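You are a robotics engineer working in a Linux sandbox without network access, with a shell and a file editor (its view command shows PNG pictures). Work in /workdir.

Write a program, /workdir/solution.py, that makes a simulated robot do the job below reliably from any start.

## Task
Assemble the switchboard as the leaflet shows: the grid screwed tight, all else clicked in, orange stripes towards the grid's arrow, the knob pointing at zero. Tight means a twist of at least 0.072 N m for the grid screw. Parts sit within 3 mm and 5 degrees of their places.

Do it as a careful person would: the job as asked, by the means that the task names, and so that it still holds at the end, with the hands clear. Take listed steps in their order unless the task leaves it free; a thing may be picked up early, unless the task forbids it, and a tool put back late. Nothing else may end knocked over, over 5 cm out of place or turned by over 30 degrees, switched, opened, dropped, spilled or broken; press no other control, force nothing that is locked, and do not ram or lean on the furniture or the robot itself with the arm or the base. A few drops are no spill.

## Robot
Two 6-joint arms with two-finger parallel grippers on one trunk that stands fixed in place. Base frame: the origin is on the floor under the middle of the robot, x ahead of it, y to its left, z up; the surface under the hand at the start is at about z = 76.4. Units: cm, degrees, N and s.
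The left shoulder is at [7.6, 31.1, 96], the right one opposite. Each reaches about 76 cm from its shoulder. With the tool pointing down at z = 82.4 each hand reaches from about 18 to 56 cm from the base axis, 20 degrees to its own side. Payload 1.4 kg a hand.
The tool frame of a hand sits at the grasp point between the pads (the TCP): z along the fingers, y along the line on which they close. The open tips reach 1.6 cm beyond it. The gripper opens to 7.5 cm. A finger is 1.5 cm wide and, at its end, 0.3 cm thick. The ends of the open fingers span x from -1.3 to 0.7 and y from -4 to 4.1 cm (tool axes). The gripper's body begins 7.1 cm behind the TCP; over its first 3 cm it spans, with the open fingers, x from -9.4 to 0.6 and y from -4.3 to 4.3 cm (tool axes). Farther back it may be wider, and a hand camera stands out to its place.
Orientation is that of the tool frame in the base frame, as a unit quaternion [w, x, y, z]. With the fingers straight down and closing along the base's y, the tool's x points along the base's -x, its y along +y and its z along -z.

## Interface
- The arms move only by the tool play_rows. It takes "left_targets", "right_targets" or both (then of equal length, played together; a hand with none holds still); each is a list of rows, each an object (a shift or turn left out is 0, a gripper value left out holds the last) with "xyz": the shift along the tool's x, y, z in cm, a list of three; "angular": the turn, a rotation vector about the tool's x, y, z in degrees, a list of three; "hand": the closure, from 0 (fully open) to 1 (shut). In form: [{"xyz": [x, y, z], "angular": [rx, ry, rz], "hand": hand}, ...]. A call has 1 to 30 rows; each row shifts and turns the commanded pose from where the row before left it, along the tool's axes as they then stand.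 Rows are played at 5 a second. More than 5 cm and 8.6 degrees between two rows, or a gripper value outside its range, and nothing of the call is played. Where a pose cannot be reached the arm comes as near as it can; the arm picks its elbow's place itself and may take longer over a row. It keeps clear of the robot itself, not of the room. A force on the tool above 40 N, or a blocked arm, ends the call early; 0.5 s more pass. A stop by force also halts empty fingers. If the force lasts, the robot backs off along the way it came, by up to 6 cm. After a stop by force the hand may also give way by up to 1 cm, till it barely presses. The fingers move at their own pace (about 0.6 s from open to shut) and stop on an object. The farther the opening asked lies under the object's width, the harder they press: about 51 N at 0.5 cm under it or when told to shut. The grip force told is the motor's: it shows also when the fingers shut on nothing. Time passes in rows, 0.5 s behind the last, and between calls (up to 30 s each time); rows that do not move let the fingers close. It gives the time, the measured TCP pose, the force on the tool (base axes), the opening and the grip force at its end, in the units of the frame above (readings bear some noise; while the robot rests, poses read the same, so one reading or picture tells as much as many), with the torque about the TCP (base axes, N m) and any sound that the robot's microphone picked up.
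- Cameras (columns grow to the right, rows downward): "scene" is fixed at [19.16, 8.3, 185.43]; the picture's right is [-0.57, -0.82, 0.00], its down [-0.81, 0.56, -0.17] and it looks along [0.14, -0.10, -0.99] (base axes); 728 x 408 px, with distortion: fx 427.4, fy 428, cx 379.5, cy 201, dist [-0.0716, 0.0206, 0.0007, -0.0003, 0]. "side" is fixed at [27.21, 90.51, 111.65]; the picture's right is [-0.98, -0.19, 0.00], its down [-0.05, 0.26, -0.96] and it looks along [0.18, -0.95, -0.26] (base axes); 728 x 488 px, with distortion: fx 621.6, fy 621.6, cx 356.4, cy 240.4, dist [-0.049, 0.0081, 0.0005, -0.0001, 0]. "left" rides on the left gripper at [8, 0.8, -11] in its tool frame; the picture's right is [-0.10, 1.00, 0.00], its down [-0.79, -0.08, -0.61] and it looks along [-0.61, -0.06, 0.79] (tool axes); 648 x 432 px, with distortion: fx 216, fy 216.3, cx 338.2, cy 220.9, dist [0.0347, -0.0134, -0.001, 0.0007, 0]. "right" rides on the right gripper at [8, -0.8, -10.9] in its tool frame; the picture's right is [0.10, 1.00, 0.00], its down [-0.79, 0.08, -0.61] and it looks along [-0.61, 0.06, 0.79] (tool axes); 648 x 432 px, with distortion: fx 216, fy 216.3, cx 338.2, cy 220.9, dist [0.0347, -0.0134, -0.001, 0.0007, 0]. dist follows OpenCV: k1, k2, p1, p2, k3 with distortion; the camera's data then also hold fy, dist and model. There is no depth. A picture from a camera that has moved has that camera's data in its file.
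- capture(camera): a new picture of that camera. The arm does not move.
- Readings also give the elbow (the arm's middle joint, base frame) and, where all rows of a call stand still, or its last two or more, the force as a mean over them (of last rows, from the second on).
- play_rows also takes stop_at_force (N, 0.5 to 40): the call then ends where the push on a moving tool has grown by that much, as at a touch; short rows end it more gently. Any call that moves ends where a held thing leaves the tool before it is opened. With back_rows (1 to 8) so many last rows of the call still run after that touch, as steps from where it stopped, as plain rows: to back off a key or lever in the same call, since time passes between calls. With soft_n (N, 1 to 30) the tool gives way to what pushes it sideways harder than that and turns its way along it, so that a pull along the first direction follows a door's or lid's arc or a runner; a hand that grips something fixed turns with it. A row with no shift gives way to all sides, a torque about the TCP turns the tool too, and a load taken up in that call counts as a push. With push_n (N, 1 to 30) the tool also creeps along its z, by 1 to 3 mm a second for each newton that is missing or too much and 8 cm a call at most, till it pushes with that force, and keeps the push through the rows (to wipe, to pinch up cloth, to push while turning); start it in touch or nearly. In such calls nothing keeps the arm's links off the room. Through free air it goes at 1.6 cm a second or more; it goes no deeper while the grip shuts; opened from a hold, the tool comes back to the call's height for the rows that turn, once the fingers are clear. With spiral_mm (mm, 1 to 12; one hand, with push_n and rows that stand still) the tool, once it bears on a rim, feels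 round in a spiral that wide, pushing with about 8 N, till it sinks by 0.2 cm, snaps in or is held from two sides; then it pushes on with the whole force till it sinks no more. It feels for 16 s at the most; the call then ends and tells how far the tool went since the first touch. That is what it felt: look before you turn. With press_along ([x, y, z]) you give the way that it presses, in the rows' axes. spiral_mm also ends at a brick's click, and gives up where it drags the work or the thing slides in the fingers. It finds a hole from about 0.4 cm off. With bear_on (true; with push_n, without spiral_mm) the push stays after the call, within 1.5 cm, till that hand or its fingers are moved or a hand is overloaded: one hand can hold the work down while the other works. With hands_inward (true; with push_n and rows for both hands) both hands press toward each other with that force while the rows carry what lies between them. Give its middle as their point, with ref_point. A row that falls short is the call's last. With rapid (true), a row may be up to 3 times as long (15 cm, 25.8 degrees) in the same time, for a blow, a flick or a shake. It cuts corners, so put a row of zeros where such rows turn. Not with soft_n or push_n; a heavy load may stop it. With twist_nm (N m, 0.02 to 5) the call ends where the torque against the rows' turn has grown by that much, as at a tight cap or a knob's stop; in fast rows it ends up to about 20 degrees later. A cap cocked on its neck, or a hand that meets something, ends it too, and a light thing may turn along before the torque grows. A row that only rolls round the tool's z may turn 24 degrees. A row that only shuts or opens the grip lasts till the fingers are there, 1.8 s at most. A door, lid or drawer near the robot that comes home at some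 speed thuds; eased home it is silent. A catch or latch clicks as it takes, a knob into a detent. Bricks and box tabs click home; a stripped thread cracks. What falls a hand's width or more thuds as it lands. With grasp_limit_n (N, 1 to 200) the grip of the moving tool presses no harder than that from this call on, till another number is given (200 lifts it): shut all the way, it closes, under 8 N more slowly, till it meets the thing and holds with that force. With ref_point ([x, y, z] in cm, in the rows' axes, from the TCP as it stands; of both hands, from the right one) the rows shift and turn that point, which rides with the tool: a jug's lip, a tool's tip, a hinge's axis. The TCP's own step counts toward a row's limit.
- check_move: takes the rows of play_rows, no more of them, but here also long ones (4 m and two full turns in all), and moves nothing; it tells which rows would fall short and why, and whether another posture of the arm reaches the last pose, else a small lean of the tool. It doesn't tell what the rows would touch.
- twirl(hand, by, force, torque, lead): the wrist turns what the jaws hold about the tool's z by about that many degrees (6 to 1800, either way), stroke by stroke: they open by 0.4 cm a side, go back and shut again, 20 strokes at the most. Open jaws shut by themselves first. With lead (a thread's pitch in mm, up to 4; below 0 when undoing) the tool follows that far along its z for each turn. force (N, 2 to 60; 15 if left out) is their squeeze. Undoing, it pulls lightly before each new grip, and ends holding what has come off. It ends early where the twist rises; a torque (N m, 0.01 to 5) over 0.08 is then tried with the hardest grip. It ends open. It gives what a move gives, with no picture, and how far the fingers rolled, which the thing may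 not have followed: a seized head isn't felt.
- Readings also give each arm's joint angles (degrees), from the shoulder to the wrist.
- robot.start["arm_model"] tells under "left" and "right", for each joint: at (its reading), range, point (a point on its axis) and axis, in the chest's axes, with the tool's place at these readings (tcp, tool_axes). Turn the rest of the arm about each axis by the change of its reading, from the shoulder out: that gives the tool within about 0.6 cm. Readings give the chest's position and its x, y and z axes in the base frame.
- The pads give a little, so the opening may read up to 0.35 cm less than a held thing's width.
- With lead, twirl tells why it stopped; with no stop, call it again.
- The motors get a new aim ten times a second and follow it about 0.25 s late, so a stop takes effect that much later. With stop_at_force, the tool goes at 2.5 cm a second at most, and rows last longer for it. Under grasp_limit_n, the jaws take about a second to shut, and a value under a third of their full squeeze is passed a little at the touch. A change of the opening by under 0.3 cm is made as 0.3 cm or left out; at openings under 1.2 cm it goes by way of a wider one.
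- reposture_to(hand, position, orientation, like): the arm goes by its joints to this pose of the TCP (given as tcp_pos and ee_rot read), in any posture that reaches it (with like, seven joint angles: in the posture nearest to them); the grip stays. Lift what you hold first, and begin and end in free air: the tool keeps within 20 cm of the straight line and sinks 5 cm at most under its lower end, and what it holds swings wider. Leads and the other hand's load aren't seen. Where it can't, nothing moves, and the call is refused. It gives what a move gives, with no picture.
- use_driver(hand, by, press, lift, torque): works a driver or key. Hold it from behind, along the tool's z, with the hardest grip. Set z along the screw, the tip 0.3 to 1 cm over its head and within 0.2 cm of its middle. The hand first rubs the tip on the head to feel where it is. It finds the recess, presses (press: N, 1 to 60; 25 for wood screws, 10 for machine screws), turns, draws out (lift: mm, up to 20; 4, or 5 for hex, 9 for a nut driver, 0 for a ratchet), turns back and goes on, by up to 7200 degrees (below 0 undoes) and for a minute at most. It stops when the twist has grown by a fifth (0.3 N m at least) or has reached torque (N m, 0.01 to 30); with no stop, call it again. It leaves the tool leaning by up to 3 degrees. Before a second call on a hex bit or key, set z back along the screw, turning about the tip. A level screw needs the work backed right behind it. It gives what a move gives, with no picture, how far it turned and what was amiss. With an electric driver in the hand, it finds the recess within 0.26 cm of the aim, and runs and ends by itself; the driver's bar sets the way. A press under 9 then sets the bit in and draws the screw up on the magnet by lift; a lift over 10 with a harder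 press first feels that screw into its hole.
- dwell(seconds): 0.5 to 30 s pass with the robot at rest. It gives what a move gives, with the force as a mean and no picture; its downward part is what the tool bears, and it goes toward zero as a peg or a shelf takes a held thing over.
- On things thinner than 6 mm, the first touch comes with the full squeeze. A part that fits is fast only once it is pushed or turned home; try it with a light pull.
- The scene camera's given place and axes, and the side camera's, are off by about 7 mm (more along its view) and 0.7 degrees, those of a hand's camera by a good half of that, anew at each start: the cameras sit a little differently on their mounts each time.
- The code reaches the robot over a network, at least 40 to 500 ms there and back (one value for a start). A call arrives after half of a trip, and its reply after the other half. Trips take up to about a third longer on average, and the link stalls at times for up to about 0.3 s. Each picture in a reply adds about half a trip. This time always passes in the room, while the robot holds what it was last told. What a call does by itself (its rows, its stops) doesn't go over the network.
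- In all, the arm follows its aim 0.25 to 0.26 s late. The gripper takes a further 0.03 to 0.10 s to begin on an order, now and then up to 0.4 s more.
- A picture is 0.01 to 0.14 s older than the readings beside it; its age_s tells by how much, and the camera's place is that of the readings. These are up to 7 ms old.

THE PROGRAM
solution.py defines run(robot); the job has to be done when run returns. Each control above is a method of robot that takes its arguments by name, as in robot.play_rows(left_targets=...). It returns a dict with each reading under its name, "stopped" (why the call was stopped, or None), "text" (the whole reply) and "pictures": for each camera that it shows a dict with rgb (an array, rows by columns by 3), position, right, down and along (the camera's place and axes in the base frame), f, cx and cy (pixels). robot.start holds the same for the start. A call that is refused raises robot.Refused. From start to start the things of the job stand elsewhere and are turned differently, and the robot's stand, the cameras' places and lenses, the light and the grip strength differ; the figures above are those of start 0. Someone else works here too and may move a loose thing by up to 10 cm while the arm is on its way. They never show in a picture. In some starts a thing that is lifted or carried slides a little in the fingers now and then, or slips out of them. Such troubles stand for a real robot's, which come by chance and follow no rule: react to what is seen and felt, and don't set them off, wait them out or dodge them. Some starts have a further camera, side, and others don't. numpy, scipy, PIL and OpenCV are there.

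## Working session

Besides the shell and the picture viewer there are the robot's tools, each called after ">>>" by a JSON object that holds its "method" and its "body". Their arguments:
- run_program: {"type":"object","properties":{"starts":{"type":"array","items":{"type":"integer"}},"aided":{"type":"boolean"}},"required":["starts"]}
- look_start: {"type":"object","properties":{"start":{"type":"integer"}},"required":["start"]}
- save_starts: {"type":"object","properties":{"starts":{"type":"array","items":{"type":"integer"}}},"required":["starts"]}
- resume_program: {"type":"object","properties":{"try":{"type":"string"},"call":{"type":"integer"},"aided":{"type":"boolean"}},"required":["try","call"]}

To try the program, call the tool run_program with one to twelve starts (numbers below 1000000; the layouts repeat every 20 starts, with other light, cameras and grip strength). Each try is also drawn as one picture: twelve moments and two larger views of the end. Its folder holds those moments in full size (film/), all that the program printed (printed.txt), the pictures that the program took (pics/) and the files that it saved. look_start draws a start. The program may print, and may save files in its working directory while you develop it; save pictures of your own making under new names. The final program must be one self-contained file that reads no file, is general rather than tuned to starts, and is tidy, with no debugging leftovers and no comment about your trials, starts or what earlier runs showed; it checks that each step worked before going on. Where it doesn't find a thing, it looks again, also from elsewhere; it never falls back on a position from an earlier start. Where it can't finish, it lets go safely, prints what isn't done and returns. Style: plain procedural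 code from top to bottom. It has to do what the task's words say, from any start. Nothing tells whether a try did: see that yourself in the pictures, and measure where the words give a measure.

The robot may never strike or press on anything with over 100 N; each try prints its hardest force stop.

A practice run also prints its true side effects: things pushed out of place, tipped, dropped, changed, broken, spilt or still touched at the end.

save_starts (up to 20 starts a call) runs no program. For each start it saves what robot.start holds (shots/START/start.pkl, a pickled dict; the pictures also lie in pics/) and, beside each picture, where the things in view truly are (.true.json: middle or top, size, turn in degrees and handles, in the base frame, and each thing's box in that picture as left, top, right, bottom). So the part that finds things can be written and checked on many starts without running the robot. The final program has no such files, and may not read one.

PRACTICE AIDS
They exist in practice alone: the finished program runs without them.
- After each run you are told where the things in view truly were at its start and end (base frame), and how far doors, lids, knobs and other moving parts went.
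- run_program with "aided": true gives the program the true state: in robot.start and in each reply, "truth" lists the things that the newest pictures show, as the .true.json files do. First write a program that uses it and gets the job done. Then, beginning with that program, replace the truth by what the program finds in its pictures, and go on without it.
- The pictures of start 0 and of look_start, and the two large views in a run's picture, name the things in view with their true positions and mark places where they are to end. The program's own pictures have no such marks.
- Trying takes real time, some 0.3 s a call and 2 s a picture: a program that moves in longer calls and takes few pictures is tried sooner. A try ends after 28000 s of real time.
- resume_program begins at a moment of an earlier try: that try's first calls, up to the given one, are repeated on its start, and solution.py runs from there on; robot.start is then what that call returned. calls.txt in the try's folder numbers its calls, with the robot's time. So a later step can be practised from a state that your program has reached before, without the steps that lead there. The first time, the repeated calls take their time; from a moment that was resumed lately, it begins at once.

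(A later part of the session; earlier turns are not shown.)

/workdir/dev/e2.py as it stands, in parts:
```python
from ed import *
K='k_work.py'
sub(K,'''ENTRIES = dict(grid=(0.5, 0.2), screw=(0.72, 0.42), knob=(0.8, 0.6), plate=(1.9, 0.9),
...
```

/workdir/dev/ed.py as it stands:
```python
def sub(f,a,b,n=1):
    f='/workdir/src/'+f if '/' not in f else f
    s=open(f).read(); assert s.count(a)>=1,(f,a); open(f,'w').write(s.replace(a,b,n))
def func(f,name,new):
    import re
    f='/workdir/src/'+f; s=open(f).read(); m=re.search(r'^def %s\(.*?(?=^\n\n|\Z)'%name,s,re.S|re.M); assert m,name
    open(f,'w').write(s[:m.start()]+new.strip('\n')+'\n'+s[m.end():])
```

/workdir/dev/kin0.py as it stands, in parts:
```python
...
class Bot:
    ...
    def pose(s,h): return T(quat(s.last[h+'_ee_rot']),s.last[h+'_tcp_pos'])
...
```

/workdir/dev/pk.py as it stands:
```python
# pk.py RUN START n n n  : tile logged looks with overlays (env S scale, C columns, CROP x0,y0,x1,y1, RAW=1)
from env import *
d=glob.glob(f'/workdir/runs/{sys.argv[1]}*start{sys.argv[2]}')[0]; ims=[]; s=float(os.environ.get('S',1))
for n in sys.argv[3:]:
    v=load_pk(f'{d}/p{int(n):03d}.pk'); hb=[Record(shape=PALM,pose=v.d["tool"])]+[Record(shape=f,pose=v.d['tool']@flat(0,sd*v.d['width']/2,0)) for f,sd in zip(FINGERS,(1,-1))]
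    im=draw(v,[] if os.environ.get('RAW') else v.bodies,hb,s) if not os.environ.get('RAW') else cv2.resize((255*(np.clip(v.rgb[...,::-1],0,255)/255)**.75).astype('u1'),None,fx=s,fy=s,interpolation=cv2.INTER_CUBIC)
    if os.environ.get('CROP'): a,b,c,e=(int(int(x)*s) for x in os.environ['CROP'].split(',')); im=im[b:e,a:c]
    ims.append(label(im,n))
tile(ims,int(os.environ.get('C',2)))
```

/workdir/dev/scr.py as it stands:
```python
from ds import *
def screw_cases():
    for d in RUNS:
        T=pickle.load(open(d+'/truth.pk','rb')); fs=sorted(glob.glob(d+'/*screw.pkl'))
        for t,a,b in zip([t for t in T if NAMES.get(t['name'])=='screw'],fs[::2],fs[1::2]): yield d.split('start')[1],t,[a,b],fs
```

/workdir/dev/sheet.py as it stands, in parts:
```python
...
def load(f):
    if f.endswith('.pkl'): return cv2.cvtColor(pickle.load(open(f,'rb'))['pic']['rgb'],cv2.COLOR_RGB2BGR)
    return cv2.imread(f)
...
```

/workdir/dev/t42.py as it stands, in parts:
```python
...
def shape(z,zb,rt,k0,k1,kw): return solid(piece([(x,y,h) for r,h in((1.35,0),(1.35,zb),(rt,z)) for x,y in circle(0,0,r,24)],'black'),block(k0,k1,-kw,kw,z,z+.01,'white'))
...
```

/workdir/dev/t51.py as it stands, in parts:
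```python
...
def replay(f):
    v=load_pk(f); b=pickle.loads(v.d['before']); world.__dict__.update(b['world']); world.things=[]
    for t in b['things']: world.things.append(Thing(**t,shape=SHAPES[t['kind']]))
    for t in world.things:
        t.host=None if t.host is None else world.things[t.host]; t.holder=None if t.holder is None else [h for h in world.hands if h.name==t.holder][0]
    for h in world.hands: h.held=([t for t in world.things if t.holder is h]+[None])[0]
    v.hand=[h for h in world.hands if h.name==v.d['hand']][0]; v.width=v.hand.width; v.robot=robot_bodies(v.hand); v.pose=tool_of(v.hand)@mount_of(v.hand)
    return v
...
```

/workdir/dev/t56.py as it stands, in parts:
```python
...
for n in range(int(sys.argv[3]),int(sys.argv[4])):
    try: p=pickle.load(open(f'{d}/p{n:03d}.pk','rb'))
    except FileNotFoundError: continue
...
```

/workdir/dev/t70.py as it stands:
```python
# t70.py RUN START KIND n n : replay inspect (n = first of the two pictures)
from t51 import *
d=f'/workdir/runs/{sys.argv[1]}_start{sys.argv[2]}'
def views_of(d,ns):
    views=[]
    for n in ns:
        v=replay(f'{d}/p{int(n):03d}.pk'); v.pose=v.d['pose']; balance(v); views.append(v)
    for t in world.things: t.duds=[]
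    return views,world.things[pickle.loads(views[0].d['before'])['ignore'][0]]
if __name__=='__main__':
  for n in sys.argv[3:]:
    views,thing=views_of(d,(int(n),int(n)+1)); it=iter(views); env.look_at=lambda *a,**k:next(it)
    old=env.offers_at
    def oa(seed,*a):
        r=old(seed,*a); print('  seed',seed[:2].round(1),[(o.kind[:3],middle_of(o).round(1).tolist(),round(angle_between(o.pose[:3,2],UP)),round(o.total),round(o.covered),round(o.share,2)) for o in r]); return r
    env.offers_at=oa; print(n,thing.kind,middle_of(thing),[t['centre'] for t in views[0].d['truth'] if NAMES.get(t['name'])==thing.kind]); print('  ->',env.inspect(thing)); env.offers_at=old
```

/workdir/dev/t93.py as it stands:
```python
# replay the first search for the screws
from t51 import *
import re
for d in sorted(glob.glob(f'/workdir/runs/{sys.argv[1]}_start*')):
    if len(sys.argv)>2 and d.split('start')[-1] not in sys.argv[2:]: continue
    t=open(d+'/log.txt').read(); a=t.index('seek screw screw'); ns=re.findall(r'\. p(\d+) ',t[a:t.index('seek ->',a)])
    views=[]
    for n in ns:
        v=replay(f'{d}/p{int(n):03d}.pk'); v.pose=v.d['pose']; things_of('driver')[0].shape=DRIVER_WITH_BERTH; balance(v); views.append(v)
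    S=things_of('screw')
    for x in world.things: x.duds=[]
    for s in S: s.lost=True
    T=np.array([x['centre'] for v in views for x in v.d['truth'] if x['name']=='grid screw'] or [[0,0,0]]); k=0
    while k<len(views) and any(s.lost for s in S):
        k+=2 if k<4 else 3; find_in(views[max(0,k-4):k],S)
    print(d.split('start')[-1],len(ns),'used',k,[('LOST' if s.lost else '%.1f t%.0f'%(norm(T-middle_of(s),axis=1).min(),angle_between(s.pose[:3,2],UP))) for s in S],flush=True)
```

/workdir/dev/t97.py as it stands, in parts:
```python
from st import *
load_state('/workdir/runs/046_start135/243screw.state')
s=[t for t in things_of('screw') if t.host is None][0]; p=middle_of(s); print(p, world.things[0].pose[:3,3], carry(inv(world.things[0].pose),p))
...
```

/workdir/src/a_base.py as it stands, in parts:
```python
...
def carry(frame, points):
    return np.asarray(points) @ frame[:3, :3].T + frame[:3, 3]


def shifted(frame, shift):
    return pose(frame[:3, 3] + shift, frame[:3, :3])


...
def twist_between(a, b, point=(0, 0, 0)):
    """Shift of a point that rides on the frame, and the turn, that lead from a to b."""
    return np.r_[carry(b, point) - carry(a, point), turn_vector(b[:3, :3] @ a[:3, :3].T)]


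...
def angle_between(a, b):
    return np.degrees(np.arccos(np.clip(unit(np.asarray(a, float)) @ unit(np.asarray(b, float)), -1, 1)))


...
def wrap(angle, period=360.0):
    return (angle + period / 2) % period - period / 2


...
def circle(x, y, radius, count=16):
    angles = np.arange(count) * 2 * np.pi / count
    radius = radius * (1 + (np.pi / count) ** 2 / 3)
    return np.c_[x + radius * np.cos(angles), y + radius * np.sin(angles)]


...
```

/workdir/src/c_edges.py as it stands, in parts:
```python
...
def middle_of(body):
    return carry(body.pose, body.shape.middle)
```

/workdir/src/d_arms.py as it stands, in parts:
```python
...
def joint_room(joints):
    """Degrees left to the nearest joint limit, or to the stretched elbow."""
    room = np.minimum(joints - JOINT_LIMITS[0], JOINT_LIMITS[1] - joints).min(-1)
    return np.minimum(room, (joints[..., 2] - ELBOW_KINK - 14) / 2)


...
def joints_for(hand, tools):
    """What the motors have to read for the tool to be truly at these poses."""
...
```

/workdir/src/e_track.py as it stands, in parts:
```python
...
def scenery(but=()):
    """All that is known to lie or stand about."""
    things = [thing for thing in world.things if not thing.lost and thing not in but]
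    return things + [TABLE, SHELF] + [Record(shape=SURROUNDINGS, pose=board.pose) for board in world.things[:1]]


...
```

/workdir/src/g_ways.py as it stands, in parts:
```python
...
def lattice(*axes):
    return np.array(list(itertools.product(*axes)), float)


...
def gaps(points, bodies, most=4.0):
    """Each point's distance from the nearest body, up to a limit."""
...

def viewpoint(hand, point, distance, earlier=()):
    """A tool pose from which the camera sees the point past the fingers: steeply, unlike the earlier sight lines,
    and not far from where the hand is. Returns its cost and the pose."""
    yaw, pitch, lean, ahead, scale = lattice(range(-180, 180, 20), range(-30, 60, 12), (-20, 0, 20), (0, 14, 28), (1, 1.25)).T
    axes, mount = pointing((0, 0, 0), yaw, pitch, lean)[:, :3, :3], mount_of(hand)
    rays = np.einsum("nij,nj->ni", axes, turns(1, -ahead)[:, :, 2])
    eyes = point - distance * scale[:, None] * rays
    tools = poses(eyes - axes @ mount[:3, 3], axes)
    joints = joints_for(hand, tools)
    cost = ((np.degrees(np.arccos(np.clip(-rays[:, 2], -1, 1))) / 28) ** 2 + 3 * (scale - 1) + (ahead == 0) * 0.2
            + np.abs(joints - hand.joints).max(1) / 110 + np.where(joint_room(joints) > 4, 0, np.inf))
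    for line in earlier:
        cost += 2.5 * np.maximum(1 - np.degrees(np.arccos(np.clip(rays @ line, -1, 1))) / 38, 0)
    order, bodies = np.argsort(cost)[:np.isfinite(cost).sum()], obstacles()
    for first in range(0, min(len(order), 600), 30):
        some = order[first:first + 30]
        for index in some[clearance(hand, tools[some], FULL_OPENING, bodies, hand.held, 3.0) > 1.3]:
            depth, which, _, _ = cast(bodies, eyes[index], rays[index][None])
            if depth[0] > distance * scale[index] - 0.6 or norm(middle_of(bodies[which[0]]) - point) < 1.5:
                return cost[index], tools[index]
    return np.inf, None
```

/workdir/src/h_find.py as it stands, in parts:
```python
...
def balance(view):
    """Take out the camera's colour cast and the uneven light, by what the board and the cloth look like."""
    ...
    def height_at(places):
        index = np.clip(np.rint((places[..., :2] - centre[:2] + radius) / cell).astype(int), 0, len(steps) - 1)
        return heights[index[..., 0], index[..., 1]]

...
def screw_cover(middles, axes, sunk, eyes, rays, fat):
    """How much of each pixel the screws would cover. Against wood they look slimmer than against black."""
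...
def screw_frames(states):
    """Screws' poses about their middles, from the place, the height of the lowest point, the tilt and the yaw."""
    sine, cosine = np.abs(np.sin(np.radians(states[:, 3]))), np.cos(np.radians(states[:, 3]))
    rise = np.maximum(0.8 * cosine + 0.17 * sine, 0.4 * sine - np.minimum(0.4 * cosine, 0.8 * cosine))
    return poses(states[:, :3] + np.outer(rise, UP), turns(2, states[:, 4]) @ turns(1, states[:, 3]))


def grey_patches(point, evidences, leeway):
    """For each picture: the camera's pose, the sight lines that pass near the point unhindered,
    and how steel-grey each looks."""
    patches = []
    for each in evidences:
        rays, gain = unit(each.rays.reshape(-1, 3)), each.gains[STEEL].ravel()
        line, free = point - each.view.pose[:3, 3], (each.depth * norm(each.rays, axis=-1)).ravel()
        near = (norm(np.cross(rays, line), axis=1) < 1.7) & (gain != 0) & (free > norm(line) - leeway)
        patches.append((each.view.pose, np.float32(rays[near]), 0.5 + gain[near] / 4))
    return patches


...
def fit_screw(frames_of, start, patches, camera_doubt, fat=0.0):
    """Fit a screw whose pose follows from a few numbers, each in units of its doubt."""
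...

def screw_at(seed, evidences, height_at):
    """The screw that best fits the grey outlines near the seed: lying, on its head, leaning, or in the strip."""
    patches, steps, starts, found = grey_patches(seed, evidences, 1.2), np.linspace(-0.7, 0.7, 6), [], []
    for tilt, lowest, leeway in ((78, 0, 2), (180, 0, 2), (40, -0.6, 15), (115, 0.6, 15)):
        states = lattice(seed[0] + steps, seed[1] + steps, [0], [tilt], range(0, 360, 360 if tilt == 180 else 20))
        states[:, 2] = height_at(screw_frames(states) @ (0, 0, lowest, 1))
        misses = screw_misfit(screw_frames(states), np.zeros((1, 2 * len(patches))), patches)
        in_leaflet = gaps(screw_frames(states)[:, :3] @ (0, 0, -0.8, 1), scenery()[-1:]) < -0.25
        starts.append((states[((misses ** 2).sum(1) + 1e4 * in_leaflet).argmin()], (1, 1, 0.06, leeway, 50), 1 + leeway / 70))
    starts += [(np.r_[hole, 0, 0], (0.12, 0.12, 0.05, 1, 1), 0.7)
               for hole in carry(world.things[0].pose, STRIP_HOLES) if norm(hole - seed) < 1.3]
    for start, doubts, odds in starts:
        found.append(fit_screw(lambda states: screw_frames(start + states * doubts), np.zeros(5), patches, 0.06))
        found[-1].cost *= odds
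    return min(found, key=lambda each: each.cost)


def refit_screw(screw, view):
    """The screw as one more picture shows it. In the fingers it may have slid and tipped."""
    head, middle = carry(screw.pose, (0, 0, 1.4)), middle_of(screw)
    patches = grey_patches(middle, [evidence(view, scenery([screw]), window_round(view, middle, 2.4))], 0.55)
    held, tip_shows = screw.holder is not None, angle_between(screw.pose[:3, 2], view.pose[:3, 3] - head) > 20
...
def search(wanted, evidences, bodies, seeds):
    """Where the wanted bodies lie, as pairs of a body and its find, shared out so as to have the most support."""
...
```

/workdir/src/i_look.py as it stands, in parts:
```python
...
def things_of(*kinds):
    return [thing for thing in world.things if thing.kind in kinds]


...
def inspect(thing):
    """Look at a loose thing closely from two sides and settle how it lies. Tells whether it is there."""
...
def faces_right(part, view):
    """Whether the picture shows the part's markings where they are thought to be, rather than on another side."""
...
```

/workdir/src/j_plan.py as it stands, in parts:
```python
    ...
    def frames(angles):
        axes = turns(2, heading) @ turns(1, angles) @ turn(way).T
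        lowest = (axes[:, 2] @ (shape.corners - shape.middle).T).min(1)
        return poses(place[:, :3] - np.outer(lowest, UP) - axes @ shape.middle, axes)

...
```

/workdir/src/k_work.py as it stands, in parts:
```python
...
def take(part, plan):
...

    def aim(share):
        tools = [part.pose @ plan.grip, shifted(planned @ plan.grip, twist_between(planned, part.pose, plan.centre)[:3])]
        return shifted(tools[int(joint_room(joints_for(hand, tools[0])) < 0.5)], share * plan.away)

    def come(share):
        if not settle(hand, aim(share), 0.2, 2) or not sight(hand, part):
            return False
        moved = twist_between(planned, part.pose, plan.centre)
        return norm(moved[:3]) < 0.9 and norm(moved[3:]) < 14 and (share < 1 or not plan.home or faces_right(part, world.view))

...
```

View /workdir/v/t.png

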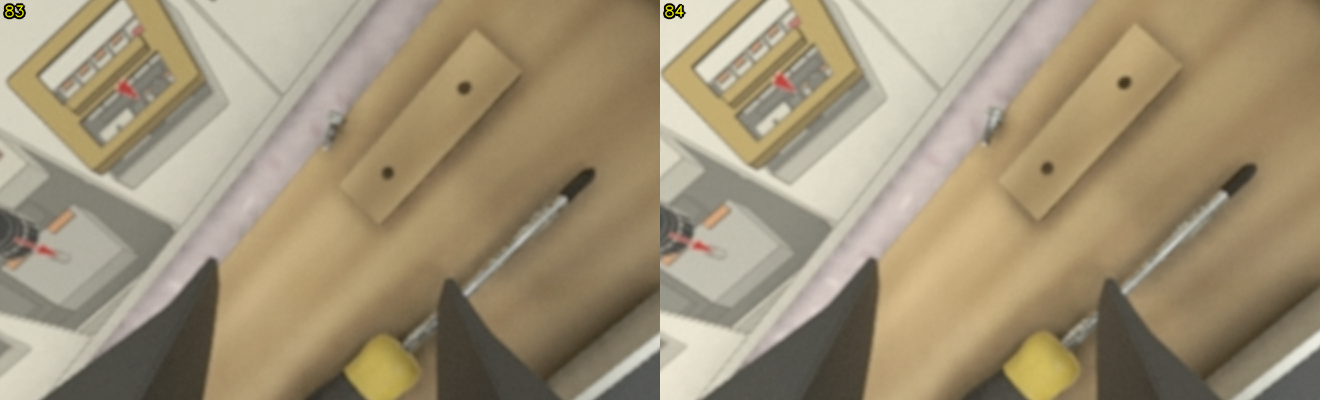

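```bash
cd /workdir; ./fn screw_misfit screw_frames convincing evidence search; cat dev/t51.py dev/t93.py; sed -n 1,40p dev/t20.py
```

```text
def screw_misfit(frames, shifts, patches, fat=0.0):
    """Cover less greyness, for screws' poses about their middles and two sideways shifts of each camera."""
    sunk = 0.65 * (frames[0, 2, 2] > 0.99 and frames[0, 2, 3] < BOARD_Z + 1)
    return np.hstack([screw_cover(frames[:, :3, 3], frames[:, :3, 2], sunk,
                                  camera[:3, 3] + shifts[:, 2 * k:2 * k + 2] @ camera[:3, :2].T, rays, fat) - grey
                      for k, (camera, rays, grey) in enumerate(patches)])

def screw_frames(states):
    """Screws' poses about their middles, from the place, the height of the lowest point, the tilt and the yaw."""
    sine, cosine = np.abs(np.sin(np.radians(states[:, 3]))), np.cos(np.radians(states[:, 3]))
    rise = np.maximum(0.8 * cosine + 0.17 * sine, 0.4 * sine - np.minimum(0.4 * cosine, 0.8 * cosine))
    return poses(states[:, :3] + np.outer(rise, UP), turns(2, states[:, 4]) @ turns(1, states[:, 3]))

def convincing(offer):
    """A find has to have the colours and some of the outline, or nearly all of the outline, which glare leaves alone."""
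    coloured = offer.total > 0.25 * offer.covered + 3 * np.sqrt(offer.covered) + 5
    return coloured and offer.share > (0.2 if offer.kind == "driver" else 0.35) or offer.share > 0.85 and offer.kind != "screw"

def evidence(view, bodies, window=None, stride=1, tones=range(len(TONES))):
    """For each tone and pixel: how much better the tone explains the pixel than the bodies known to be there."""
    size, bodies = np.array(view.rgb.shape[1::-1]), view.robot + bodies
    low, high = (np.zeros(2, int), size) if window is None else np.clip(np.rint(window).astype(int), 0, size)
    columns, rows = (np.arange(min(a, c - 2), max(b, min(a, c - 2) + 2), stride) for a, b, c in zip(low, high, size))
    rays = sight_lines(view, spots_of(rows, columns))
    rgb = cv2.GaussianBlur(view.rgb, (0, 0), 0.5 * stride)[np.ix_(rows, columns)] + 6
    light, red, green = np.moveaxis(np.log(rgb) @ TO_TONE.T.astype(np.float32), -1, 0)
    depth, which, paint, normal = (each.reshape(light.shape + each.shape[1:]) for each in cast(bodies, view.pose[:3, 3], rays))
    grain = (1.2 * np.exp(-light)) ** 2

    def likeness(tone):
        (level, reddish, greenish), (hue, brighter, darker) = TONES[tone], TONE_LEEWAYS[tone]
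        return np.exp(-0.5 * (((light - level) / np.where(light > level, brighter, darker)) ** 2
                              + ((red - reddish) ** 2 + 0.6 * (green - greenish) ** 2) / (hue ** 2 + grain)))

    known, near = tone_of(paint, normal), np.ones((1 + 2 * (2 // stride),) * 2, np.uint8)
    expected = 0.15 * np.float32(cv2.morphologyEx(np.uint8(paint), cv2.MORPH_GRADIENT, np.ones((3, 3), np.uint8)) > 0)
    for tone in np.unique(known):
        alike = likeness(tone)
        if tone == 2 * PAINT["cloth"]:
            alike = np.maximum(alike, 0.6 * likeness(2 * PAINT["leaf"]))
        expected = np.maximum(expected, alike * cv2.dilate(np.uint8(known == tone), near))
    free = cv2.dilate(np.uint8(np.isin(paint, (PAINT["other"], PAINT["paper"])) | (which < len(view.robot))), near) == 0
    gains = np.zeros((len(TONES),) + light.shape, np.float32)
    for tone in tones:
        gains[tone] = free * np.log((likeness(tone) + 0.08) / (expected + 0.08))
    kinds = np.array([getattr(body, "kind", "") for body in bodies])[which]
    steel = steel_evidence(light, red, green, paint, np.isin(kinds, ("box", "grid")), gains[STEEL])
    free &= cv2.dilate(np.uint8(kinds == "driver"), np.ones((25 // stride,) * 2, np.uint8)) == 0
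    gains[STEEL:STEEL + 2] = free * steel * (~long_runs(steel > 0.5, 41) if stride == 1 else 1)
    return Record(view=view, low=np.array([columns[0], rows[0]]), stride=stride, gains=gains,
                  depth=np.float32(depth), rays=rays.reshape(light.shape + (3,)))

def search(wanted, evidences, bodies, seeds):
    """Where the wanted bodies lie, as pairs of a body and its find, shared out so as to have the most support."""
    sites = []
    for seed in seeds:
        for offer in offers_at(seed, wanted, evidences, bodies):
            same = [site for site in sites if norm(middle_of(site[0]) - middle_of(offer)) < max(0.75 * offer.shape.radius, 1)]
            same[0].append(offer) if same else sites.append([offer])
        if sum(max(offer.share for offer in site) > 0.7 for site in sites) >= len(wanted):
            break
    best = [[max((offer for offer in site if offer.kind == body.kind), key=worth, default=None) for site in sites]
            for body in wanted]
    table = np.array([[worth(offer) for offer in row] for row in best]).reshape(len(wanted), -1)
    return [(wanted[a], best[a][b]) for a, b in zip(*linear_sum_assignment(-table)) if best[a][b] is not None]

# t51.py RUN START n.. : replay refine from the state before each picture
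from env import *
import env
np.set_printoptions(suppress=True,precision=2,linewidth=200)
def replay(f):
    v=load_pk(f); b=pickle.loads(v.d['before']); world.__dict__.update(b['world']); world.things=[]
    for t in b['things']: world.things.append(Thing(**t,shape=SHAPES[t['kind']]))
    for t in world.things:
        t.host=None if t.host is None else world.things[t.host]; t.holder=None if t.holder is None else [h for h in world.hands if h.name==t.holder][0]
    for h in world.hands: h.held=([t for t in world.things if t.holder is h]+[None])[0]
    v.hand=[h for h in world.hands if h.name==v.d['hand']][0]; v.width=v.hand.width; v.robot=robot_bodies(v.hand); v.pose=tool_of(v.hand)@mount_of(v.hand)
    return v
if __name__=='__main__':
  for n in sys.argv[3:]:
    v=replay(f'/workdir/runs/{sys.argv[1]}_start{sys.argv[2]}/p{int(n):03d}.pk'); e=v.hand.error.copy(); p=v.pose; t0=time.time()
    refine(v); print(n,' '.join(f'{t.kind[:3]}:{c}/{s:.1f}' for t,(c,s) in v.shares.items() if c>8),twist_between(p,v.pose),(v.hand.error-e)[:6],'%.1fs'%(time.time()-t0))
from scr import *
ims=[]; rng=np.random.default_rng(int(sys.argv[1]) if len(sys.argv)>1 else 0)
for s,t,fs,_ in screw_cases():
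    V=[prep(f) for f in fs]; c=np.array(t['centre'])+np.r_[rng.normal(size=2)*.25,0]; c[2]=77.6; body=Record(kind='screw',shape=SHAPES['screw']); t0=time.time()
    E=[evidence(v,scenery(),window_round(v,c,2.5)) for v in V]
    o=screw_at(c,E,relief([b for b in scenery() if b is not SHELF],c,4,.2)); got=convincing(o) and o.second>15; ax=o.pose[:3,2]
    print(s,'OK' if got else '!!',t['tilt'],'tilt %.0f az %.0f'%(angle_between(ax,UP),wrap(np.degrees(np.arctan2(ax[1],ax[0]))-t['yaw']-180)),middle_of(o)-t['centre'],'sh %.2f tot %.0f cov %.0f'%(o.share,o.total,o.covered),'%.1fs'%(time.time()-t0))
    for e in E:
        g=cv2.cvtColor(np.uint8(np.clip(128+60*e.gains[2*PAINT['steel']],0,255)),cv2.COLOR_GRAY2BGR); K=4; g=cv2.resize(g,None,fx=K,fy=K,interpolation=cv2.INTER_NEAREST)
        p=((project(e.view,carry(o.pose,[(0,0,0),(0,0,1.4)]))-e.low+.5)*K).astype(int); cv2.line(g,tuple(p[0].tolist()),tuple(p[1].tolist()),(0,0,255),1); cv2.circle(g,tuple(p[1].tolist()),6,(0,0,255),1)
        x,y=p.mean(0).astype(int); ims.append(label(np.pad(g,((90,90),(90,90),(0,0)))[y:y+180,x:x+180],s))
tile(ims,10)cat: dev/t93.py: No such file or directory
```

```bash
cd /workdir/dev; ./../fn screw_cover; cat > t98.py <<'E'
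# t98.py TAG RUN.. : replay all screw inspections; errors against the logged truth
from t70 import *
import re
res={}
for run in sys.argv[2:]:
  for d in sorted(glob.glob(f'/workdir/runs/{run}_start*')):
    if not os.path.exists(d+'/log.txt'): continue
    ps=[]
    for l in open(d+'/log.txt'):
        m=re.search(r' \. p(\d+) ',l)
        if m: ps.append(int(m[1])); continue
        m=re.search(r'inspect (True|False) screw\[(.*?)\] yaw (\S+) tilt (\d+).*TRUE d\[(.*?)\] yaw (\S+) tilt (\d+)',l)
        if m and len(ps)==2:
            est=np.array(eval(m[2])); dd=np.array(m[5].split(),float); tr=est+dd
            if norm(dd)<2:
                views,thing=views_of(d,ps); it=iter(views); env.look_at=lambda *a,**k:next(it)
                ok=env.inspect(thing); b=carry(inv(world.things[0].pose),tr)
                res[d[14:],ps[0]]=(ok,tr-middle_of(thing),round(angle_between(thing.pose[:3,2],UP)),int(m[7]),wrap(np.degrees(np.arctan2(thing.pose[1,2],thing.pose[0,2]))-int(m[6])),b)
        if 'afresh' not in l: ps=[]
pickle.dump(res,open(f'/tmp/insp_{sys.argv[1]}.pk','wb')); print(len(res))
E
time python3 t98.py old 046 044
```

```text
def screw_cover(middles, axes, sunk, eyes, rays, fat):
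    """How much of each pixel the screws would cover. Against wood they look slimmer than against black."""
    distance, sight = norm(middles - eyes, axis=1, keepdims=True), unit(middles - eyes)
    across = unit(np.cross(sight, axes + 1e-4))
    along = np.cross(across, sight)
    a, b = (np.float32(way * distance) @ rays.T for way in (along, across))
    sine, cosine = (np.abs(np.float32(way * axes).sum(1, keepdims=True)) for way in (along, sight))
    outside = []
    for radius, middle, half in ((0.35, 0.54, 0.19), (0.14, sunk / 2, 0.74 - sunk / 2)):
        flatness = np.maximum(cosine, 0.3)
        past = np.maximum(np.abs(a - middle * sine) - half * sine + radius * (flatness - cosine), 0) / flatness
        reach = np.hypot(past, b) + 1e-6
        outside.append((reach - radius) * reach / (np.hypot(past / flatness, b) + 1e-6))
    return 0.5 - 0.5 * np.tanh((np.minimum(*outside) - fat) * 175 / np.float32(distance))

55
real	0m54.155s
user	0m49.741s
sys	0m3.816s
```

```bash
cd /workdir/dev; cp -r ../src /tmp/src_046; python3 - <<'E'
from ed import *
func('h_find.py','screw_misfit','''
def screw_misfit(frames, shifts, patches, fat=0.0):
    """Cover less greyness, for screws' poses about their middles and two sideways shifts of each camera.
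    A screw does not show where a sight line ends on something higher than its top."""
    sunk = 0.65 * (frames[0, 2, 2] > 0.99 and frames[0, 2, 3] < BOARD_Z + 1)
    tops = np.float32(frames[:, 2, 3:] + 0.45 + 0.5 * np.abs(frames[:, 2, 2:3]))
    return np.hstack([screw_cover(frames[:, :3, 3], frames[:, :3, 2], sunk,
                                  camera[:3, 3] + shifts[:, 2 * k:2 * k + 2] @ camera[:3, :2].T, rays, fat)
                      * np.clip(0.5 + 2.5 * (tops - ends), 0, 1) - grey for k, (camera, rays, grey, ends) in enumerate(patches)])
''')
sub('h_find.py','''    and how steel-grey each looks."""''','''    how steel-grey each looks, and the height at which it ends."""''')
sub('h_find.py','''patches.append((each.view.pose, np.float32(rays[near]), 0.5 + gain[near] / 4))''','''ends = np.minimum(each.view.pose[2, 3] + np.minimum(free[near], 200) * rays[near, 2], BOARD_Z)
        patches.append((each.view.pose, np.float32(rays[near]), 0.5 + gain[near] / 4, np.float32(ends)))''')
E
cat > t99.py <<'E'
import pickle,sys,numpy as np
np.set_printoptions(suppress=True,precision=2,linewidth=200)
a,b=(pickle.load(open(f'/tmp/insp_{t}.pk','rb')) for t in sys.argv[1:3])
for k in a:
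    if a[k][0]!=b[k][0] or np.abs(a[k][1]-b[k][1]).max()>.04 or np.linalg.norm(b[k][1])>.3 or not b[k][0]: print(k,a[k][5].round(1),'true tilt',a[k][3],'|',*a[k][:3],round(a[k][4]),'|',*b[k][:3],round(b[k][4]))
E
python3 t98.py new 046 044; python3 t99.py old new
```

```text
55
('046_start130', 46) [ 16.7 -14.    0.4] true tilt 78 | True [-0.12 -0.3   0.1 ] 79 144 | True [-0.12 -0.3   0.1 ] 79 144
('046_start132', 52) [18.2 -0.2 -0.5] true tilt 78 | True [-0.12 -0.35  0.11] 77 -11 | True [-0.12 -0.35  0.11] 77 -11
('046_start135', 57) [ 13.  -13.6   0.4] true tilt 78 | True [-0.05 -0.28  0.1 ] 76 39 | True [-0.05 -0.28  0.1 ] 76 39
('046_start135', 81) [16.6 -4.6  0.4] true tilt 78 | False [-0.6  -0.36  0.94] 78 147 | False [-0.6  -0.36  0.94] 78 147
('046_start135', 85) [16.7 -4.5  0.4] true tilt 78 | False [-0.47 -0.06  0.9 ] 77 143 | False [-0.47 -0.06  0.9 ] 77 143
('046_start135', 101) [16.7 -4.6  0.4] true tilt 78 | False [-0.5  -0.03  0.91] 77 145 | False [-0.5  -0.03  0.91] 77 145
('046_start139', 48) [ 18.8 -10.5  -0.5] true tilt 78 | True [-0.04 -0.33  0.17] 79 139 | True [-0.04 -0.33  0.17] 79 139
```

```bash
cd /workdir/dev; cat > t100.py <<'E'
from t70 import *
d='/workdir/runs/046_start135'
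for ps in ((83,84),(99,100)):
    views=[]
    for n in ps:
        v=replay(f'{d}/p{n:03d}.pk'); v.pose=v.d['pose']; balance(v); views.append(v)
    for t in world.things: t.duds=[]
    thing=[t for t in things_of('screw') if t.host is None][0]; thing.pose=pose((72.4,-16.6,76.7))@pose(-thing.shape.middle)
    it=iter(views); env.look_at=lambda *a,**k:next(it)
    old=env.fit_screw
    def fs(*a): r=old(*a); print('   ',middle_of(r),round(angle_between(r.pose[:3,2],UP)),'cost %.0f share %.2f'%(r.cost,r.share)); return r
    env.fit_screw=fs
    print(env.inspect(thing),middle_of(thing),carry(inv(world.things[0].pose),middle_of(thing)),[angle_between(v.pose[:3,3]-middle_of(thing),UP) for v in views]); env.fit_screw=old
E
python3 t100.py; ./../fn relief
```

```text
def relief(bodies, centre, radius, cell, spread=1):
    """A function that tells how high the bodies reach at places round the centre, within so many cells."""
    steps, eye = np.arange(-radius, radius, cell), np.r_[centre[:2], 5000.0]
    depth = cast(bodies, eye, lattice(steps, steps, [TABLE_Z - eye[2]]))[0]
    heights = cv2.dilate((eye[2] + (TABLE_Z - eye[2]) * depth).reshape(len(steps), -1), np.ones((spread, spread)))

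    def height_at(places):
        index = np.clip(np.rint((places[..., :2] - centre[:2] + radius) / cell).astype(int), 0, len(steps) - 1)
        return heights[index[..., 0], index[..., 1]]

    return height_at
Traceback (most recent call last):
  File "/workdir/dev/t100.py", line 1, in <module>
    from t70 import *
  File "/workdir/dev/t70.py", line 3, in <module>
    d=f'/workdir/runs/{sys.argv[1]}_start{sys.argv[2]}'
                       ~~~~~~~~^^^
IndexError: list index out of range
```

```bash
cd /workdir/dev; python3 t100.py 0 0
```

```text
    [ 72.31 -16.68  76.77] 76 cost 43 share 0.82
    [ 72.51 -17.09  77.21] 176 cost 85 share 0.74
    [ 71.89 -16.62  77.81] 54 cost 64 share 0.72
    [ 72.27 -16.67  76.95] 103 cost 53 share 0.75
True [ 72.31 -16.68  76.77] [17.16 -4.46 -0.48] [np.float64(23.684846731627996), np.float64(24.317792303220852)]
    [ 72.34 -16.69  76.78] 76 cost 36 share 0.84
    [ 72.55 -17.06  77.21] 176 cost 117 share 0.66
    [ 71.99 -16.59  77.6 ] 73 cost 46 share 0.78
    [ 72.   -16.59  77.58] 88 cost 47 share 0.77
True [ 72.34 -16.69  76.78] [17.18 -4.6  -0.44] [np.float64(24.55173258461559), np.float64(24.41848981111987)]
```

```bash
cd /workdir/dev; python3 - <<'E'
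from ed import *
func('h_find.py','screw_at','''
def screw_at(seed, evidences, height_at):
    """The screw that best fits the grey outlines near the seed: lying, on its head, leaning, or in the strip.
    At a step in the ground both levels are tried; a head that would stick in the step is unlikely."""
    patches, steps, starts, found = grey_patches(seed, evidences, 1.2), np.linspace(-0.7, 0.7, 6), [], []
    for tilt, lowest, leeway in ((78, 0, 2), (180, 0, 2), (40, -0.6, 15), (115, 0.6, 15)):
        states = lattice(seed[0] + steps, seed[1] + steps, [0], [tilt], range(0, 360, 360 if tilt == 180 else 20))
        states[:, 2] = height_at(screw_frames(states) @ (0, 0, lowest, 1))
        misses = screw_misfit(screw_frames(states), np.zeros((1, 2 * len(patches))), patches)
        in_leaflet = gaps(screw_frames(states)[:, :3] @ (0, 0, -0.8, 1), scenery()[-1:]) < -0.25
        states = states[np.argsort((misses ** 2).sum(1) + 1e4 * in_leaflet)]
        other_level = np.argmax(np.abs(states[:, 2] - states[0, 2]) > 0.5) * (lowest == 0)
        starts += [(states[index], (1, 1, 0.06, leeway, 50), 1 + leeway / 70) for index in {0, other_level}]
    starts += [(np.r_[hole, 0, 0], (0.12, 0.12, 0.05, 1, 1), 0.7)
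               for hole in carry(world.things[0].pose, STRIP_HOLES) if norm(hole - seed) < 1.3]
    for start, doubts, odds in starts:
        found.append(fit_screw(lambda states: screw_frames(start + states * doubts), np.zeros(5), patches, 0.06))
        head = carry(found[-1].pose, (0, 0, 1.4))
        found[-1].cost *= odds * (1.6 if height_at(circle(*head[:2], 0.27, 8)).max() > head[2] + 0.25 else 1)
    return min(found, key=lambda each: each.cost)
''')
sub('g_ways.py','(0, 14, 28), (1, 1.25)).T','(0, 14, 28), scales).T')
sub('g_ways.py','def viewpoint(hand, point, distance, earlier=()):','def viewpoint(hand, point, distance, earlier=(), scales=(1, 1.25)):')
sub('g_ways.py','''    and not far from where the hand is. Returns its cost and the pose."""''','''    and not far from where the hand is; from farther off if need be. Returns its cost and the pose."""''')
sub('g_ways.py','''                return cost[index], tools[index]
    return np.inf, None''','''                return cost[index], tools[index]
    return viewpoint(hand, point, distance, earlier, (1.45, 1.7)) if scales[0] == 1 else (np.inf, None)''')
E
./../fn circle; python3 t100.py 0 0;  python3 t98.py new 046 044; python3 t99.py old new
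```

```text
def circle(x, y, radius, count=16):
    angles = np.arange(count) * 2 * np.pi / count
    radius = radius * (1 + (np.pi / count) ** 2 / 3)
    return np.c_[x + radius * np.cos(angles), y + radius * np.sin(angles)]

    [ 72.31 -16.68  76.77] 76 cost 43 share 0.82
    [ 72.01 -16.64  77.54] 79 cost 55 share 0.75
    [ 72.51 -17.09  77.21] 176 cost 85 share 0.74
    [ 72.13 -17.02  78.05] 176 cost 93 share 0.72
    [ 71.89 -16.62  77.81] 54 cost 64 share 0.72
    [ 72.27 -16.67  76.95] 103 cost 53 share 0.75
True [ 72.01 -16.64  77.54] [16.86 -4.41  0.29] [np.float64(23.75285229779911), np.float64(24.409834956764723)]
    [ 72.34 -16.69  76.78] 76 cost 36 share 0.84
    [ 72.02 -16.63  77.53] 79 cost 39 share 0.79
    [ 72.55 -17.06  77.21] 176 cost 117 share 0.66
    [ 72.16 -16.98  78.03] 176 cost 125 share 0.64
    [ 71.99 -16.59  77.6 ] 73 cost 46 share 0.78
    [ 72.   -16.59  77.58] 88 cost 47 share 0.77
True [ 72.02 -16.63  77.53] [16.85 -4.53  0.31] [np.float64(24.577832419071672), np.float64(24.439219805226895)]
55
('046_start123', 46) [ 17.6 -13.   -0. ] true tilt 180 | True [-0.02  0.03  0.  ] 178 175 | True [ 0.12  0.19 -0.78] 180 151
('046_start130', 46) [ 16.7 -14.    0.4] true tilt 78 | True [-0.12 -0.3   0.1 ] 79 144 | True [-0.12 -0.3   0.1 ] 79 144
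('046_start132', 52) [18.2 -0.2 -0.5] true tilt 78 | True [-0.12 -0.35  0.11] 77 -11 | True [-0.12 -0.35  0.11] 77 -11
('046_start135', 57) [ 13.  -13.6   0.4] true tilt 78 | True [-0.05 -0.28  0.1 ] 76 39 | True [-0.05 -0.28  0.1 ] 76 39
('046_start135', 81) [16.6 -4.6  0.4] true tilt 78 | False [-0.6  -0.36  0.94] 78 147 | False [-0.6  -0.36  0.94] 78 147
('046_start135', 85) [16.7 -4.5  0.4] true tilt 78 | False [-0.47 -0.06  0.9 ] 77 143 | False [-0.47 -0.06  0.9 ] 77 143
('046_start135', 101) [16.7 -4.6  0.4] true tilt 78 | False [-0.5  -0.03  0.91] 77 145 | False [-0.5  -0.03  0.91] 77 145
('046_start139', 48) [ 18.8 -10.5  -0.5] true tilt 78 | True [-0.04 -0.33  0.17] 79 139 | True [-0.04 -0.33  0.17] 79 139
```

```bash
cd /workdir/dev; cat > t101.py <<'E'
from t70 import *
for n in sys.argv[3:]:
    views,thing=views_of(d,(int(n),int(n)+1)); it=iter(views); env.look_at=lambda *a,**k:next(it)
    old=env.fit_screw; R=[]
    def fs(*a): r=old(*a); R.append((r,r.cost)); return r
    env.fit_screw=fs; print(env.inspect(thing),[round(angle_between(v.pose[:3,3]-middle_of(thing),UP)) for v in views]); env.fit_screw=old
    for r,c in R: print('   ',carry(inv(world.things[0].pose),middle_of(r)),round(angle_between(r.pose[:3,2],UP)),'cost %.0f -> %.0f share %.2f'%(c,r.cost,r.share))
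E
python3 t101.py 046 123 46; cd ..;  S=2 RAW=1 CROP=170,60,500,260 python3 dev/pk.py 046 123 46 47
```

```text
True [27, 2]
    [ 17.94 -12.71  -0.5 ] 73 cost 221 -> 227 share 0.79
    [ 17.22 -12.86   0.24] 73 cost 453 -> 466 share 0.61
    [ 17.62 -13.04  -0.02] 178 cost 139 -> 143 share 0.88
    [ 17.49 -13.2    0.77] 180 cost 125 -> 129 share 0.89
    [ 17.74 -13.01  -0.19] 40 cost 224 -> 272 share 0.79
    [ 17.99 -12.65  -0.57] 79 cost 257 -> 313 share 0.76
```

View /workdir/v/t.png

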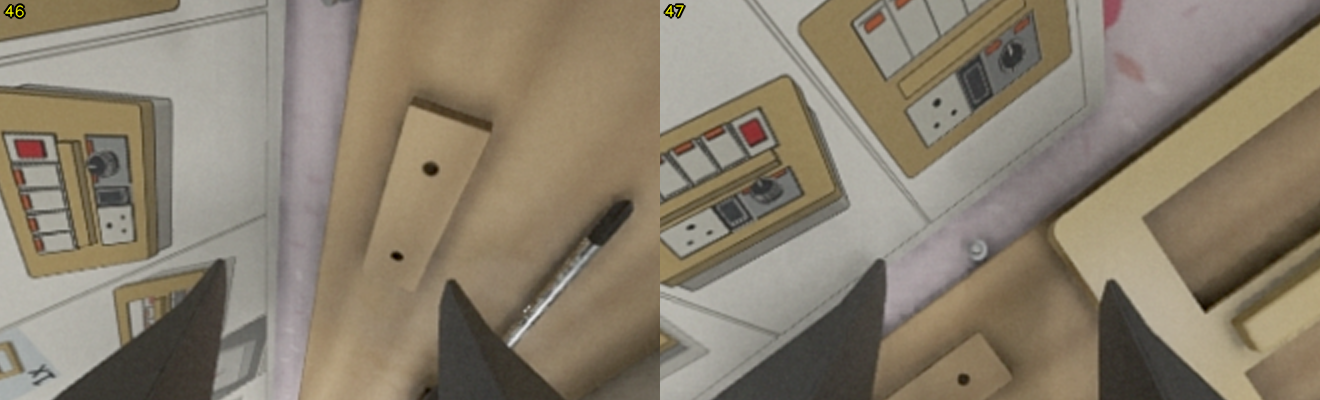

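```bash
cd /workdir/dev; python3 - <<'E'
from ed import *
sub('h_find.py','''        found[-1].cost *= odds * (1.6 if height_at(circle(*head[:2], 0.27, 8)).max() > head[2] + 0.25 else 1)''',
'''        over_ground = head[2] - height_at(circle(*head[:2], 0.27, 8)).max()
        found[-1].cost *= odds * (1.6 if over_ground < -0.25 or over_ground > 0.85 and doubts[3] < 5 else 1)''')
sub('h_find.py','a head that would stick in the step is unlikely."""','a head in the step or in the air is unlikely."""')
sub('k_work.py','''    def aim(share):
        tools = [part.pose @ plan.grip, shifted(planned @ plan.grip, twist_between(planned, part.pose, plan.centre)[:3])]
        return shifted(tools[int(joint_room(joints_for(hand, tools[0])) < 0.5)], share * plan.away)
''','''    def aim(share):
        moved, tool = twist_between(planned, part.pose, plan.centre), part.pose @ plan.grip
        if joint_room(joints_for(hand, tool)) < 0.5 or part.kind == "screw" and norm(moved[3:]) > 10:
            tool = shifted(planned @ plan.grip, moved[:3])
        return shifted(tool, share * plan.away)
''')
sub('k_work.py','''        return norm(moved[:3]) < 0.9 and norm(moved[3:]) < 14 and (share < 1 or not plan.home or faces_right(part, world.view))''',
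'''        return (norm(moved[:3]) < 0.9 and norm(moved[3:]) < (30 if part.kind == "screw" else 14)
                and (share < 1 or not plan.home or faces_right(part, world.view)))''')
E
python3 t100.py 0 0 | grep True;  python3 t98.py new 046 044; python3 t99.py old new; cat ../src/f_moves.py
```

```text
True [ 72.01 -16.64  77.54] [16.86 -4.41  0.29] [np.float64(23.75285229779911), np.float64(24.409834956764723)]
True [ 72.02 -16.63  77.53] [16.85 -4.53  0.31] [np.float64(24.577832419071672), np.float64(24.439219805226895)]
55
('046_start130', 46) [ 16.7 -14.    0.4] true tilt 78 | True [-0.12 -0.3   0.1 ] 79 144 | True [-0.12 -0.3   0.1 ] 79 144
('046_start132', 37) [13.5 -9.2  0.8] true tilt 0 | True [-0.03 -0.01 -0.03] 0 -180 | True [-0.04 -0.12 -0.63] 174 63
('046_start132', 52) [18.2 -0.2 -0.5] true tilt 78 | True [-0.12 -0.35  0.11] 77 -11 | True [-0.12 -0.35  0.11] 77 -11
('046_start135', 57) [ 13.  -13.6   0.4] true tilt 78 | True [-0.05 -0.28  0.1 ] 76 39 | True [-0.05 -0.28  0.1 ] 76 39
('046_start135', 81) [16.6 -4.6  0.4] true tilt 78 | False [-0.6  -0.36  0.94] 78 147 | False [-0.6  -0.36  0.94] 78 147
('046_start135', 85) [16.7 -4.5  0.4] true tilt 78 | False [-0.47 -0.06  0.9 ] 77 143 | False [-0.47 -0.06  0.9 ] 77 143
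('046_start135', 101) [16.7 -4.6  0.4] true tilt 78 | False [-0.5  -0.03  0.91] 77 145 | False [-0.5  -0.03  0.91] 77 145
('046_start139', 48) [ 18.8 -10.5  -0.5] true tilt 78 | True [-0.04 -0.33  0.17] 79 139 | True [-0.04 -0.33  0.17] 79 139


# ---------------------------------------------------------------- moving the arms

FULL_OPENING = 7.5


def note(reply):
    """Take over the readings of a reply."""
    world.reply = reply
    world.clicks += any(line.startswith("heard:") and ("snap" in line or "click" in line) for line in reply["text"].split("\n"))
    for hand in world.hands:
        hand.read = pose(reply[hand.name + "_tcp_pos"],
                         Rotation.from_quat(np.roll(reply[hand.name + "_ee_rot"], -1)).as_matrix())
        hand.width, hand.squeeze = reply[hand.name + "_width"], reply[hand.name + "_grip_force"]
        hand.force = np.array(reply.get(hand.name + "_mean force", reply[hand.name + "_ft_force"]), float)
        hand.torque = np.array(reply[hand.name + "_torque"], float)
        if hand.last_read is None or np.abs(hand.read - hand.last_read).max() > 0.025:
            hand.last_read = hand.read
            note_joints(hand, arm_joints(inv(hand.shoulder) @ shifted(hand.read, -hand.bias)))
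    return reply


def meet_robot(robot):
    world.robot, start = robot, robot.start
    chest = pose(start["chest position"], np.transpose(start["chest axes"]))
    for name in ("left", "right"):
        points = carry(chest, start["arm_model"][name]["point"])
        world.hands.append(Record(name=name, shoulder=flat(*points[0, :2], points[1, 2]), error=ERROR_MEAN.copy(),
                                  slot=new_slot(ERROR_DOUBT), joints=np.zeros(6), last_read=None, aim=None, held=None,
                                  sightings=[], bias=np.zeros(3), parked=True, calibrated=False))
    note(start)
    for hand in world.hands:
        hand.mount = inv(hand.read) @ make_view(start["pictures"][hand.name]).pose


def mean_pose(frames):
    return nudged(frames[0], np.median([twist_between(frames[0], frame) for frame in frames], axis=0))


def reckoned_mount(hand):
    """The camera's pose on the tool as the motors reckon it, and the constant shift that the tool's reading bears."""
    reads, cameras = np.swapaxes(hand.sightings, 0, 1)
    mount = mean_pose(inv(reads) @ cameras)
    slopes = np.dstack([reads[:, :3, :3], np.tile(np.eye(3), (len(reads), 1, 1))]).reshape(-1, 6)
    misses = (reads - cameras @ inv(mount))[:, :3, 3].ravel()
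    shifts = np.linalg.solve(slopes.T @ slopes + np.diag(np.repeat((0, 0.15), 3)), slopes.T @ misses)
    return pose(-shifts[:3]) @ mount, shifts[3:]


def take_view(hand):
    """A picture from the hand's camera. Its place is steadier than the tool's reading, so the joints follow it."""
    view = make_view(world.robot.capture(camera=hand.name)["pictures"][hand.name])
    hand.sightings.append((hand.read, view.pose))
    mount, hand.bias = reckoned_mount(hand)
    note_joints(hand, arm_joints(inv(hand.shoulder) @ view.pose @ inv(mount)))
    view.hand, view.width, view.pose = hand, hand.width, tool_of(hand) @ mount_of(hand)
    view.robot = robot_bodies(hand)
    return view


def between(start, end, step=4.5, swing=8.0):
    """Poses along the straight way from one pose to another, the first left out."""
    twist = twist_between(start, end)
    count = int(max(1, np.ceil(max(norm(twist[:3]) / step, norm(twist[3:]) / swing))))
    return [nudged(start, twist * (index + 1) / count) for index in range(count)]


def rows_along(frames):
    return [dict(xyz=step[:3, 3].tolist(), angular=turn_vector(step).tolist()) for step in inv(frames[:-1]) @ frames[1:]]


def rows_through(hand, joints):
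    """Rows that lead through these postures. A small miss of the last aim is mostly chance, so only a share of it
    is made up for."""
    way = [hand.shoulder @ arm_pose(hand.joints)]
    if hand.aim is not None:
        miss = twist_between(way[0], hand.aim)
        way = [nudged(way[0], miss * np.interp(norm(miss[:3]) + norm(miss[3:]) / 8, (0.2, 0.5), (0.55, 0)))]
    for frame in hand.shoulder @ arm_pose(np.array(joints)):
        way += between(way[-1], frame, 4.9, 8.5)
    hand.aim = way[-1]
    return rows_along(np.array(way))


def play(hand, rows, **options):
    """Plays rows; tells whether they all ran."""
    aim, hand.aim = hand.aim, None
    for first in range(0, len(rows), 30):
        try:
            reply = note(world.robot.play_rows(**{hand.name + "_targets": rows[first:first + 30]}, **options))
        except world.robot.Refused:
            return False
        if reply["stopped"] or "out of reach" in reply["text"]:
            world.stop = reply["text"]
            return False
    hand.aim = None if "push_n" in options else aim
    return True


def slide(hand, *tools, step=4.5, swing=8.0, **options):
    """Move the tool straight through these true poses, unless that would stretch the arm; tells whether it got there."""
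    way = [tool_of(hand)]
    for tool in tools:
        way += between(way[-1], tool, step, swing)
    joints, world.stop = joints_for(hand, way[1:]), ""
    if joint_room(joints[-1]) < min(-2, joint_room(hand.joints) - 0.5):
        return False
    return play(hand, rows_through(hand, joints), **options)


def settle(hand, tool, within=0.07, tries=4):
    """The joints' friction leaves the tool a little off its aim: close the gap. Tells whether nothing was in the way."""
    for _ in range(tries):
        miss = twist_between(tool_of(hand), tool)
        if norm(miss[:3] * (1, 1, 0.7)) < within and norm(miss[3:]) < 8 * within:
            break
        if not slide(hand, tool) or norm(hand.force) > 22:
            return False
    return True


def closure(opening):
    return float(np.clip(1 - opening / FULL_OPENING, 0, 1))


def set_opening(hand, opening, **options):
    play(hand, [dict(hand=closure(opening))], **options)


def calibrate_camera(hand):
    """Measure how the camera sits on the hand; tells whether enough of the fingers' outline showed."""
    views = []
    for opening in (3.0, 5.0, FULL_OPENING):
        set_opening(hand, opening)
        views.append(take_view(hand))
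    hand.mount, world.doubt[hand.slot, hand.slot][MOUNT, MOUNT], share = fit_mount(reckoned_mount(hand)[0], views)
    return share > 0.55
```

```bash
cd /workdir/dev; python3 t101.py 046 132 37; grep -n "STRIP" ../src/*.py | head
```

```text
True [6, 28]
    [13.92 -8.52  0.9 ] 74 cost 661 -> 680 share 0.72
    [13.52 -9.06  1.43] 174 cost 458 -> 472 share 0.87
    [13.52 -9.17  1.34] 14 cost 427 -> 518 share 0.89
    [13.97 -8.49  1.08] 102 cost 733 -> 890 share 0.67
    [13.51 -9.17  0.84] 0 cost 423 -> 474 share 0.90
../src/b_models.py:85:STRIP_HOLES = np.array([(13.5, -4.8, 0), (13.5, -9.2, 0)])
../src/h_find.py:402:               for hole in carry(world.things[0].pose, STRIP_HOLES) if norm(hole - seed) < 1.3]
```

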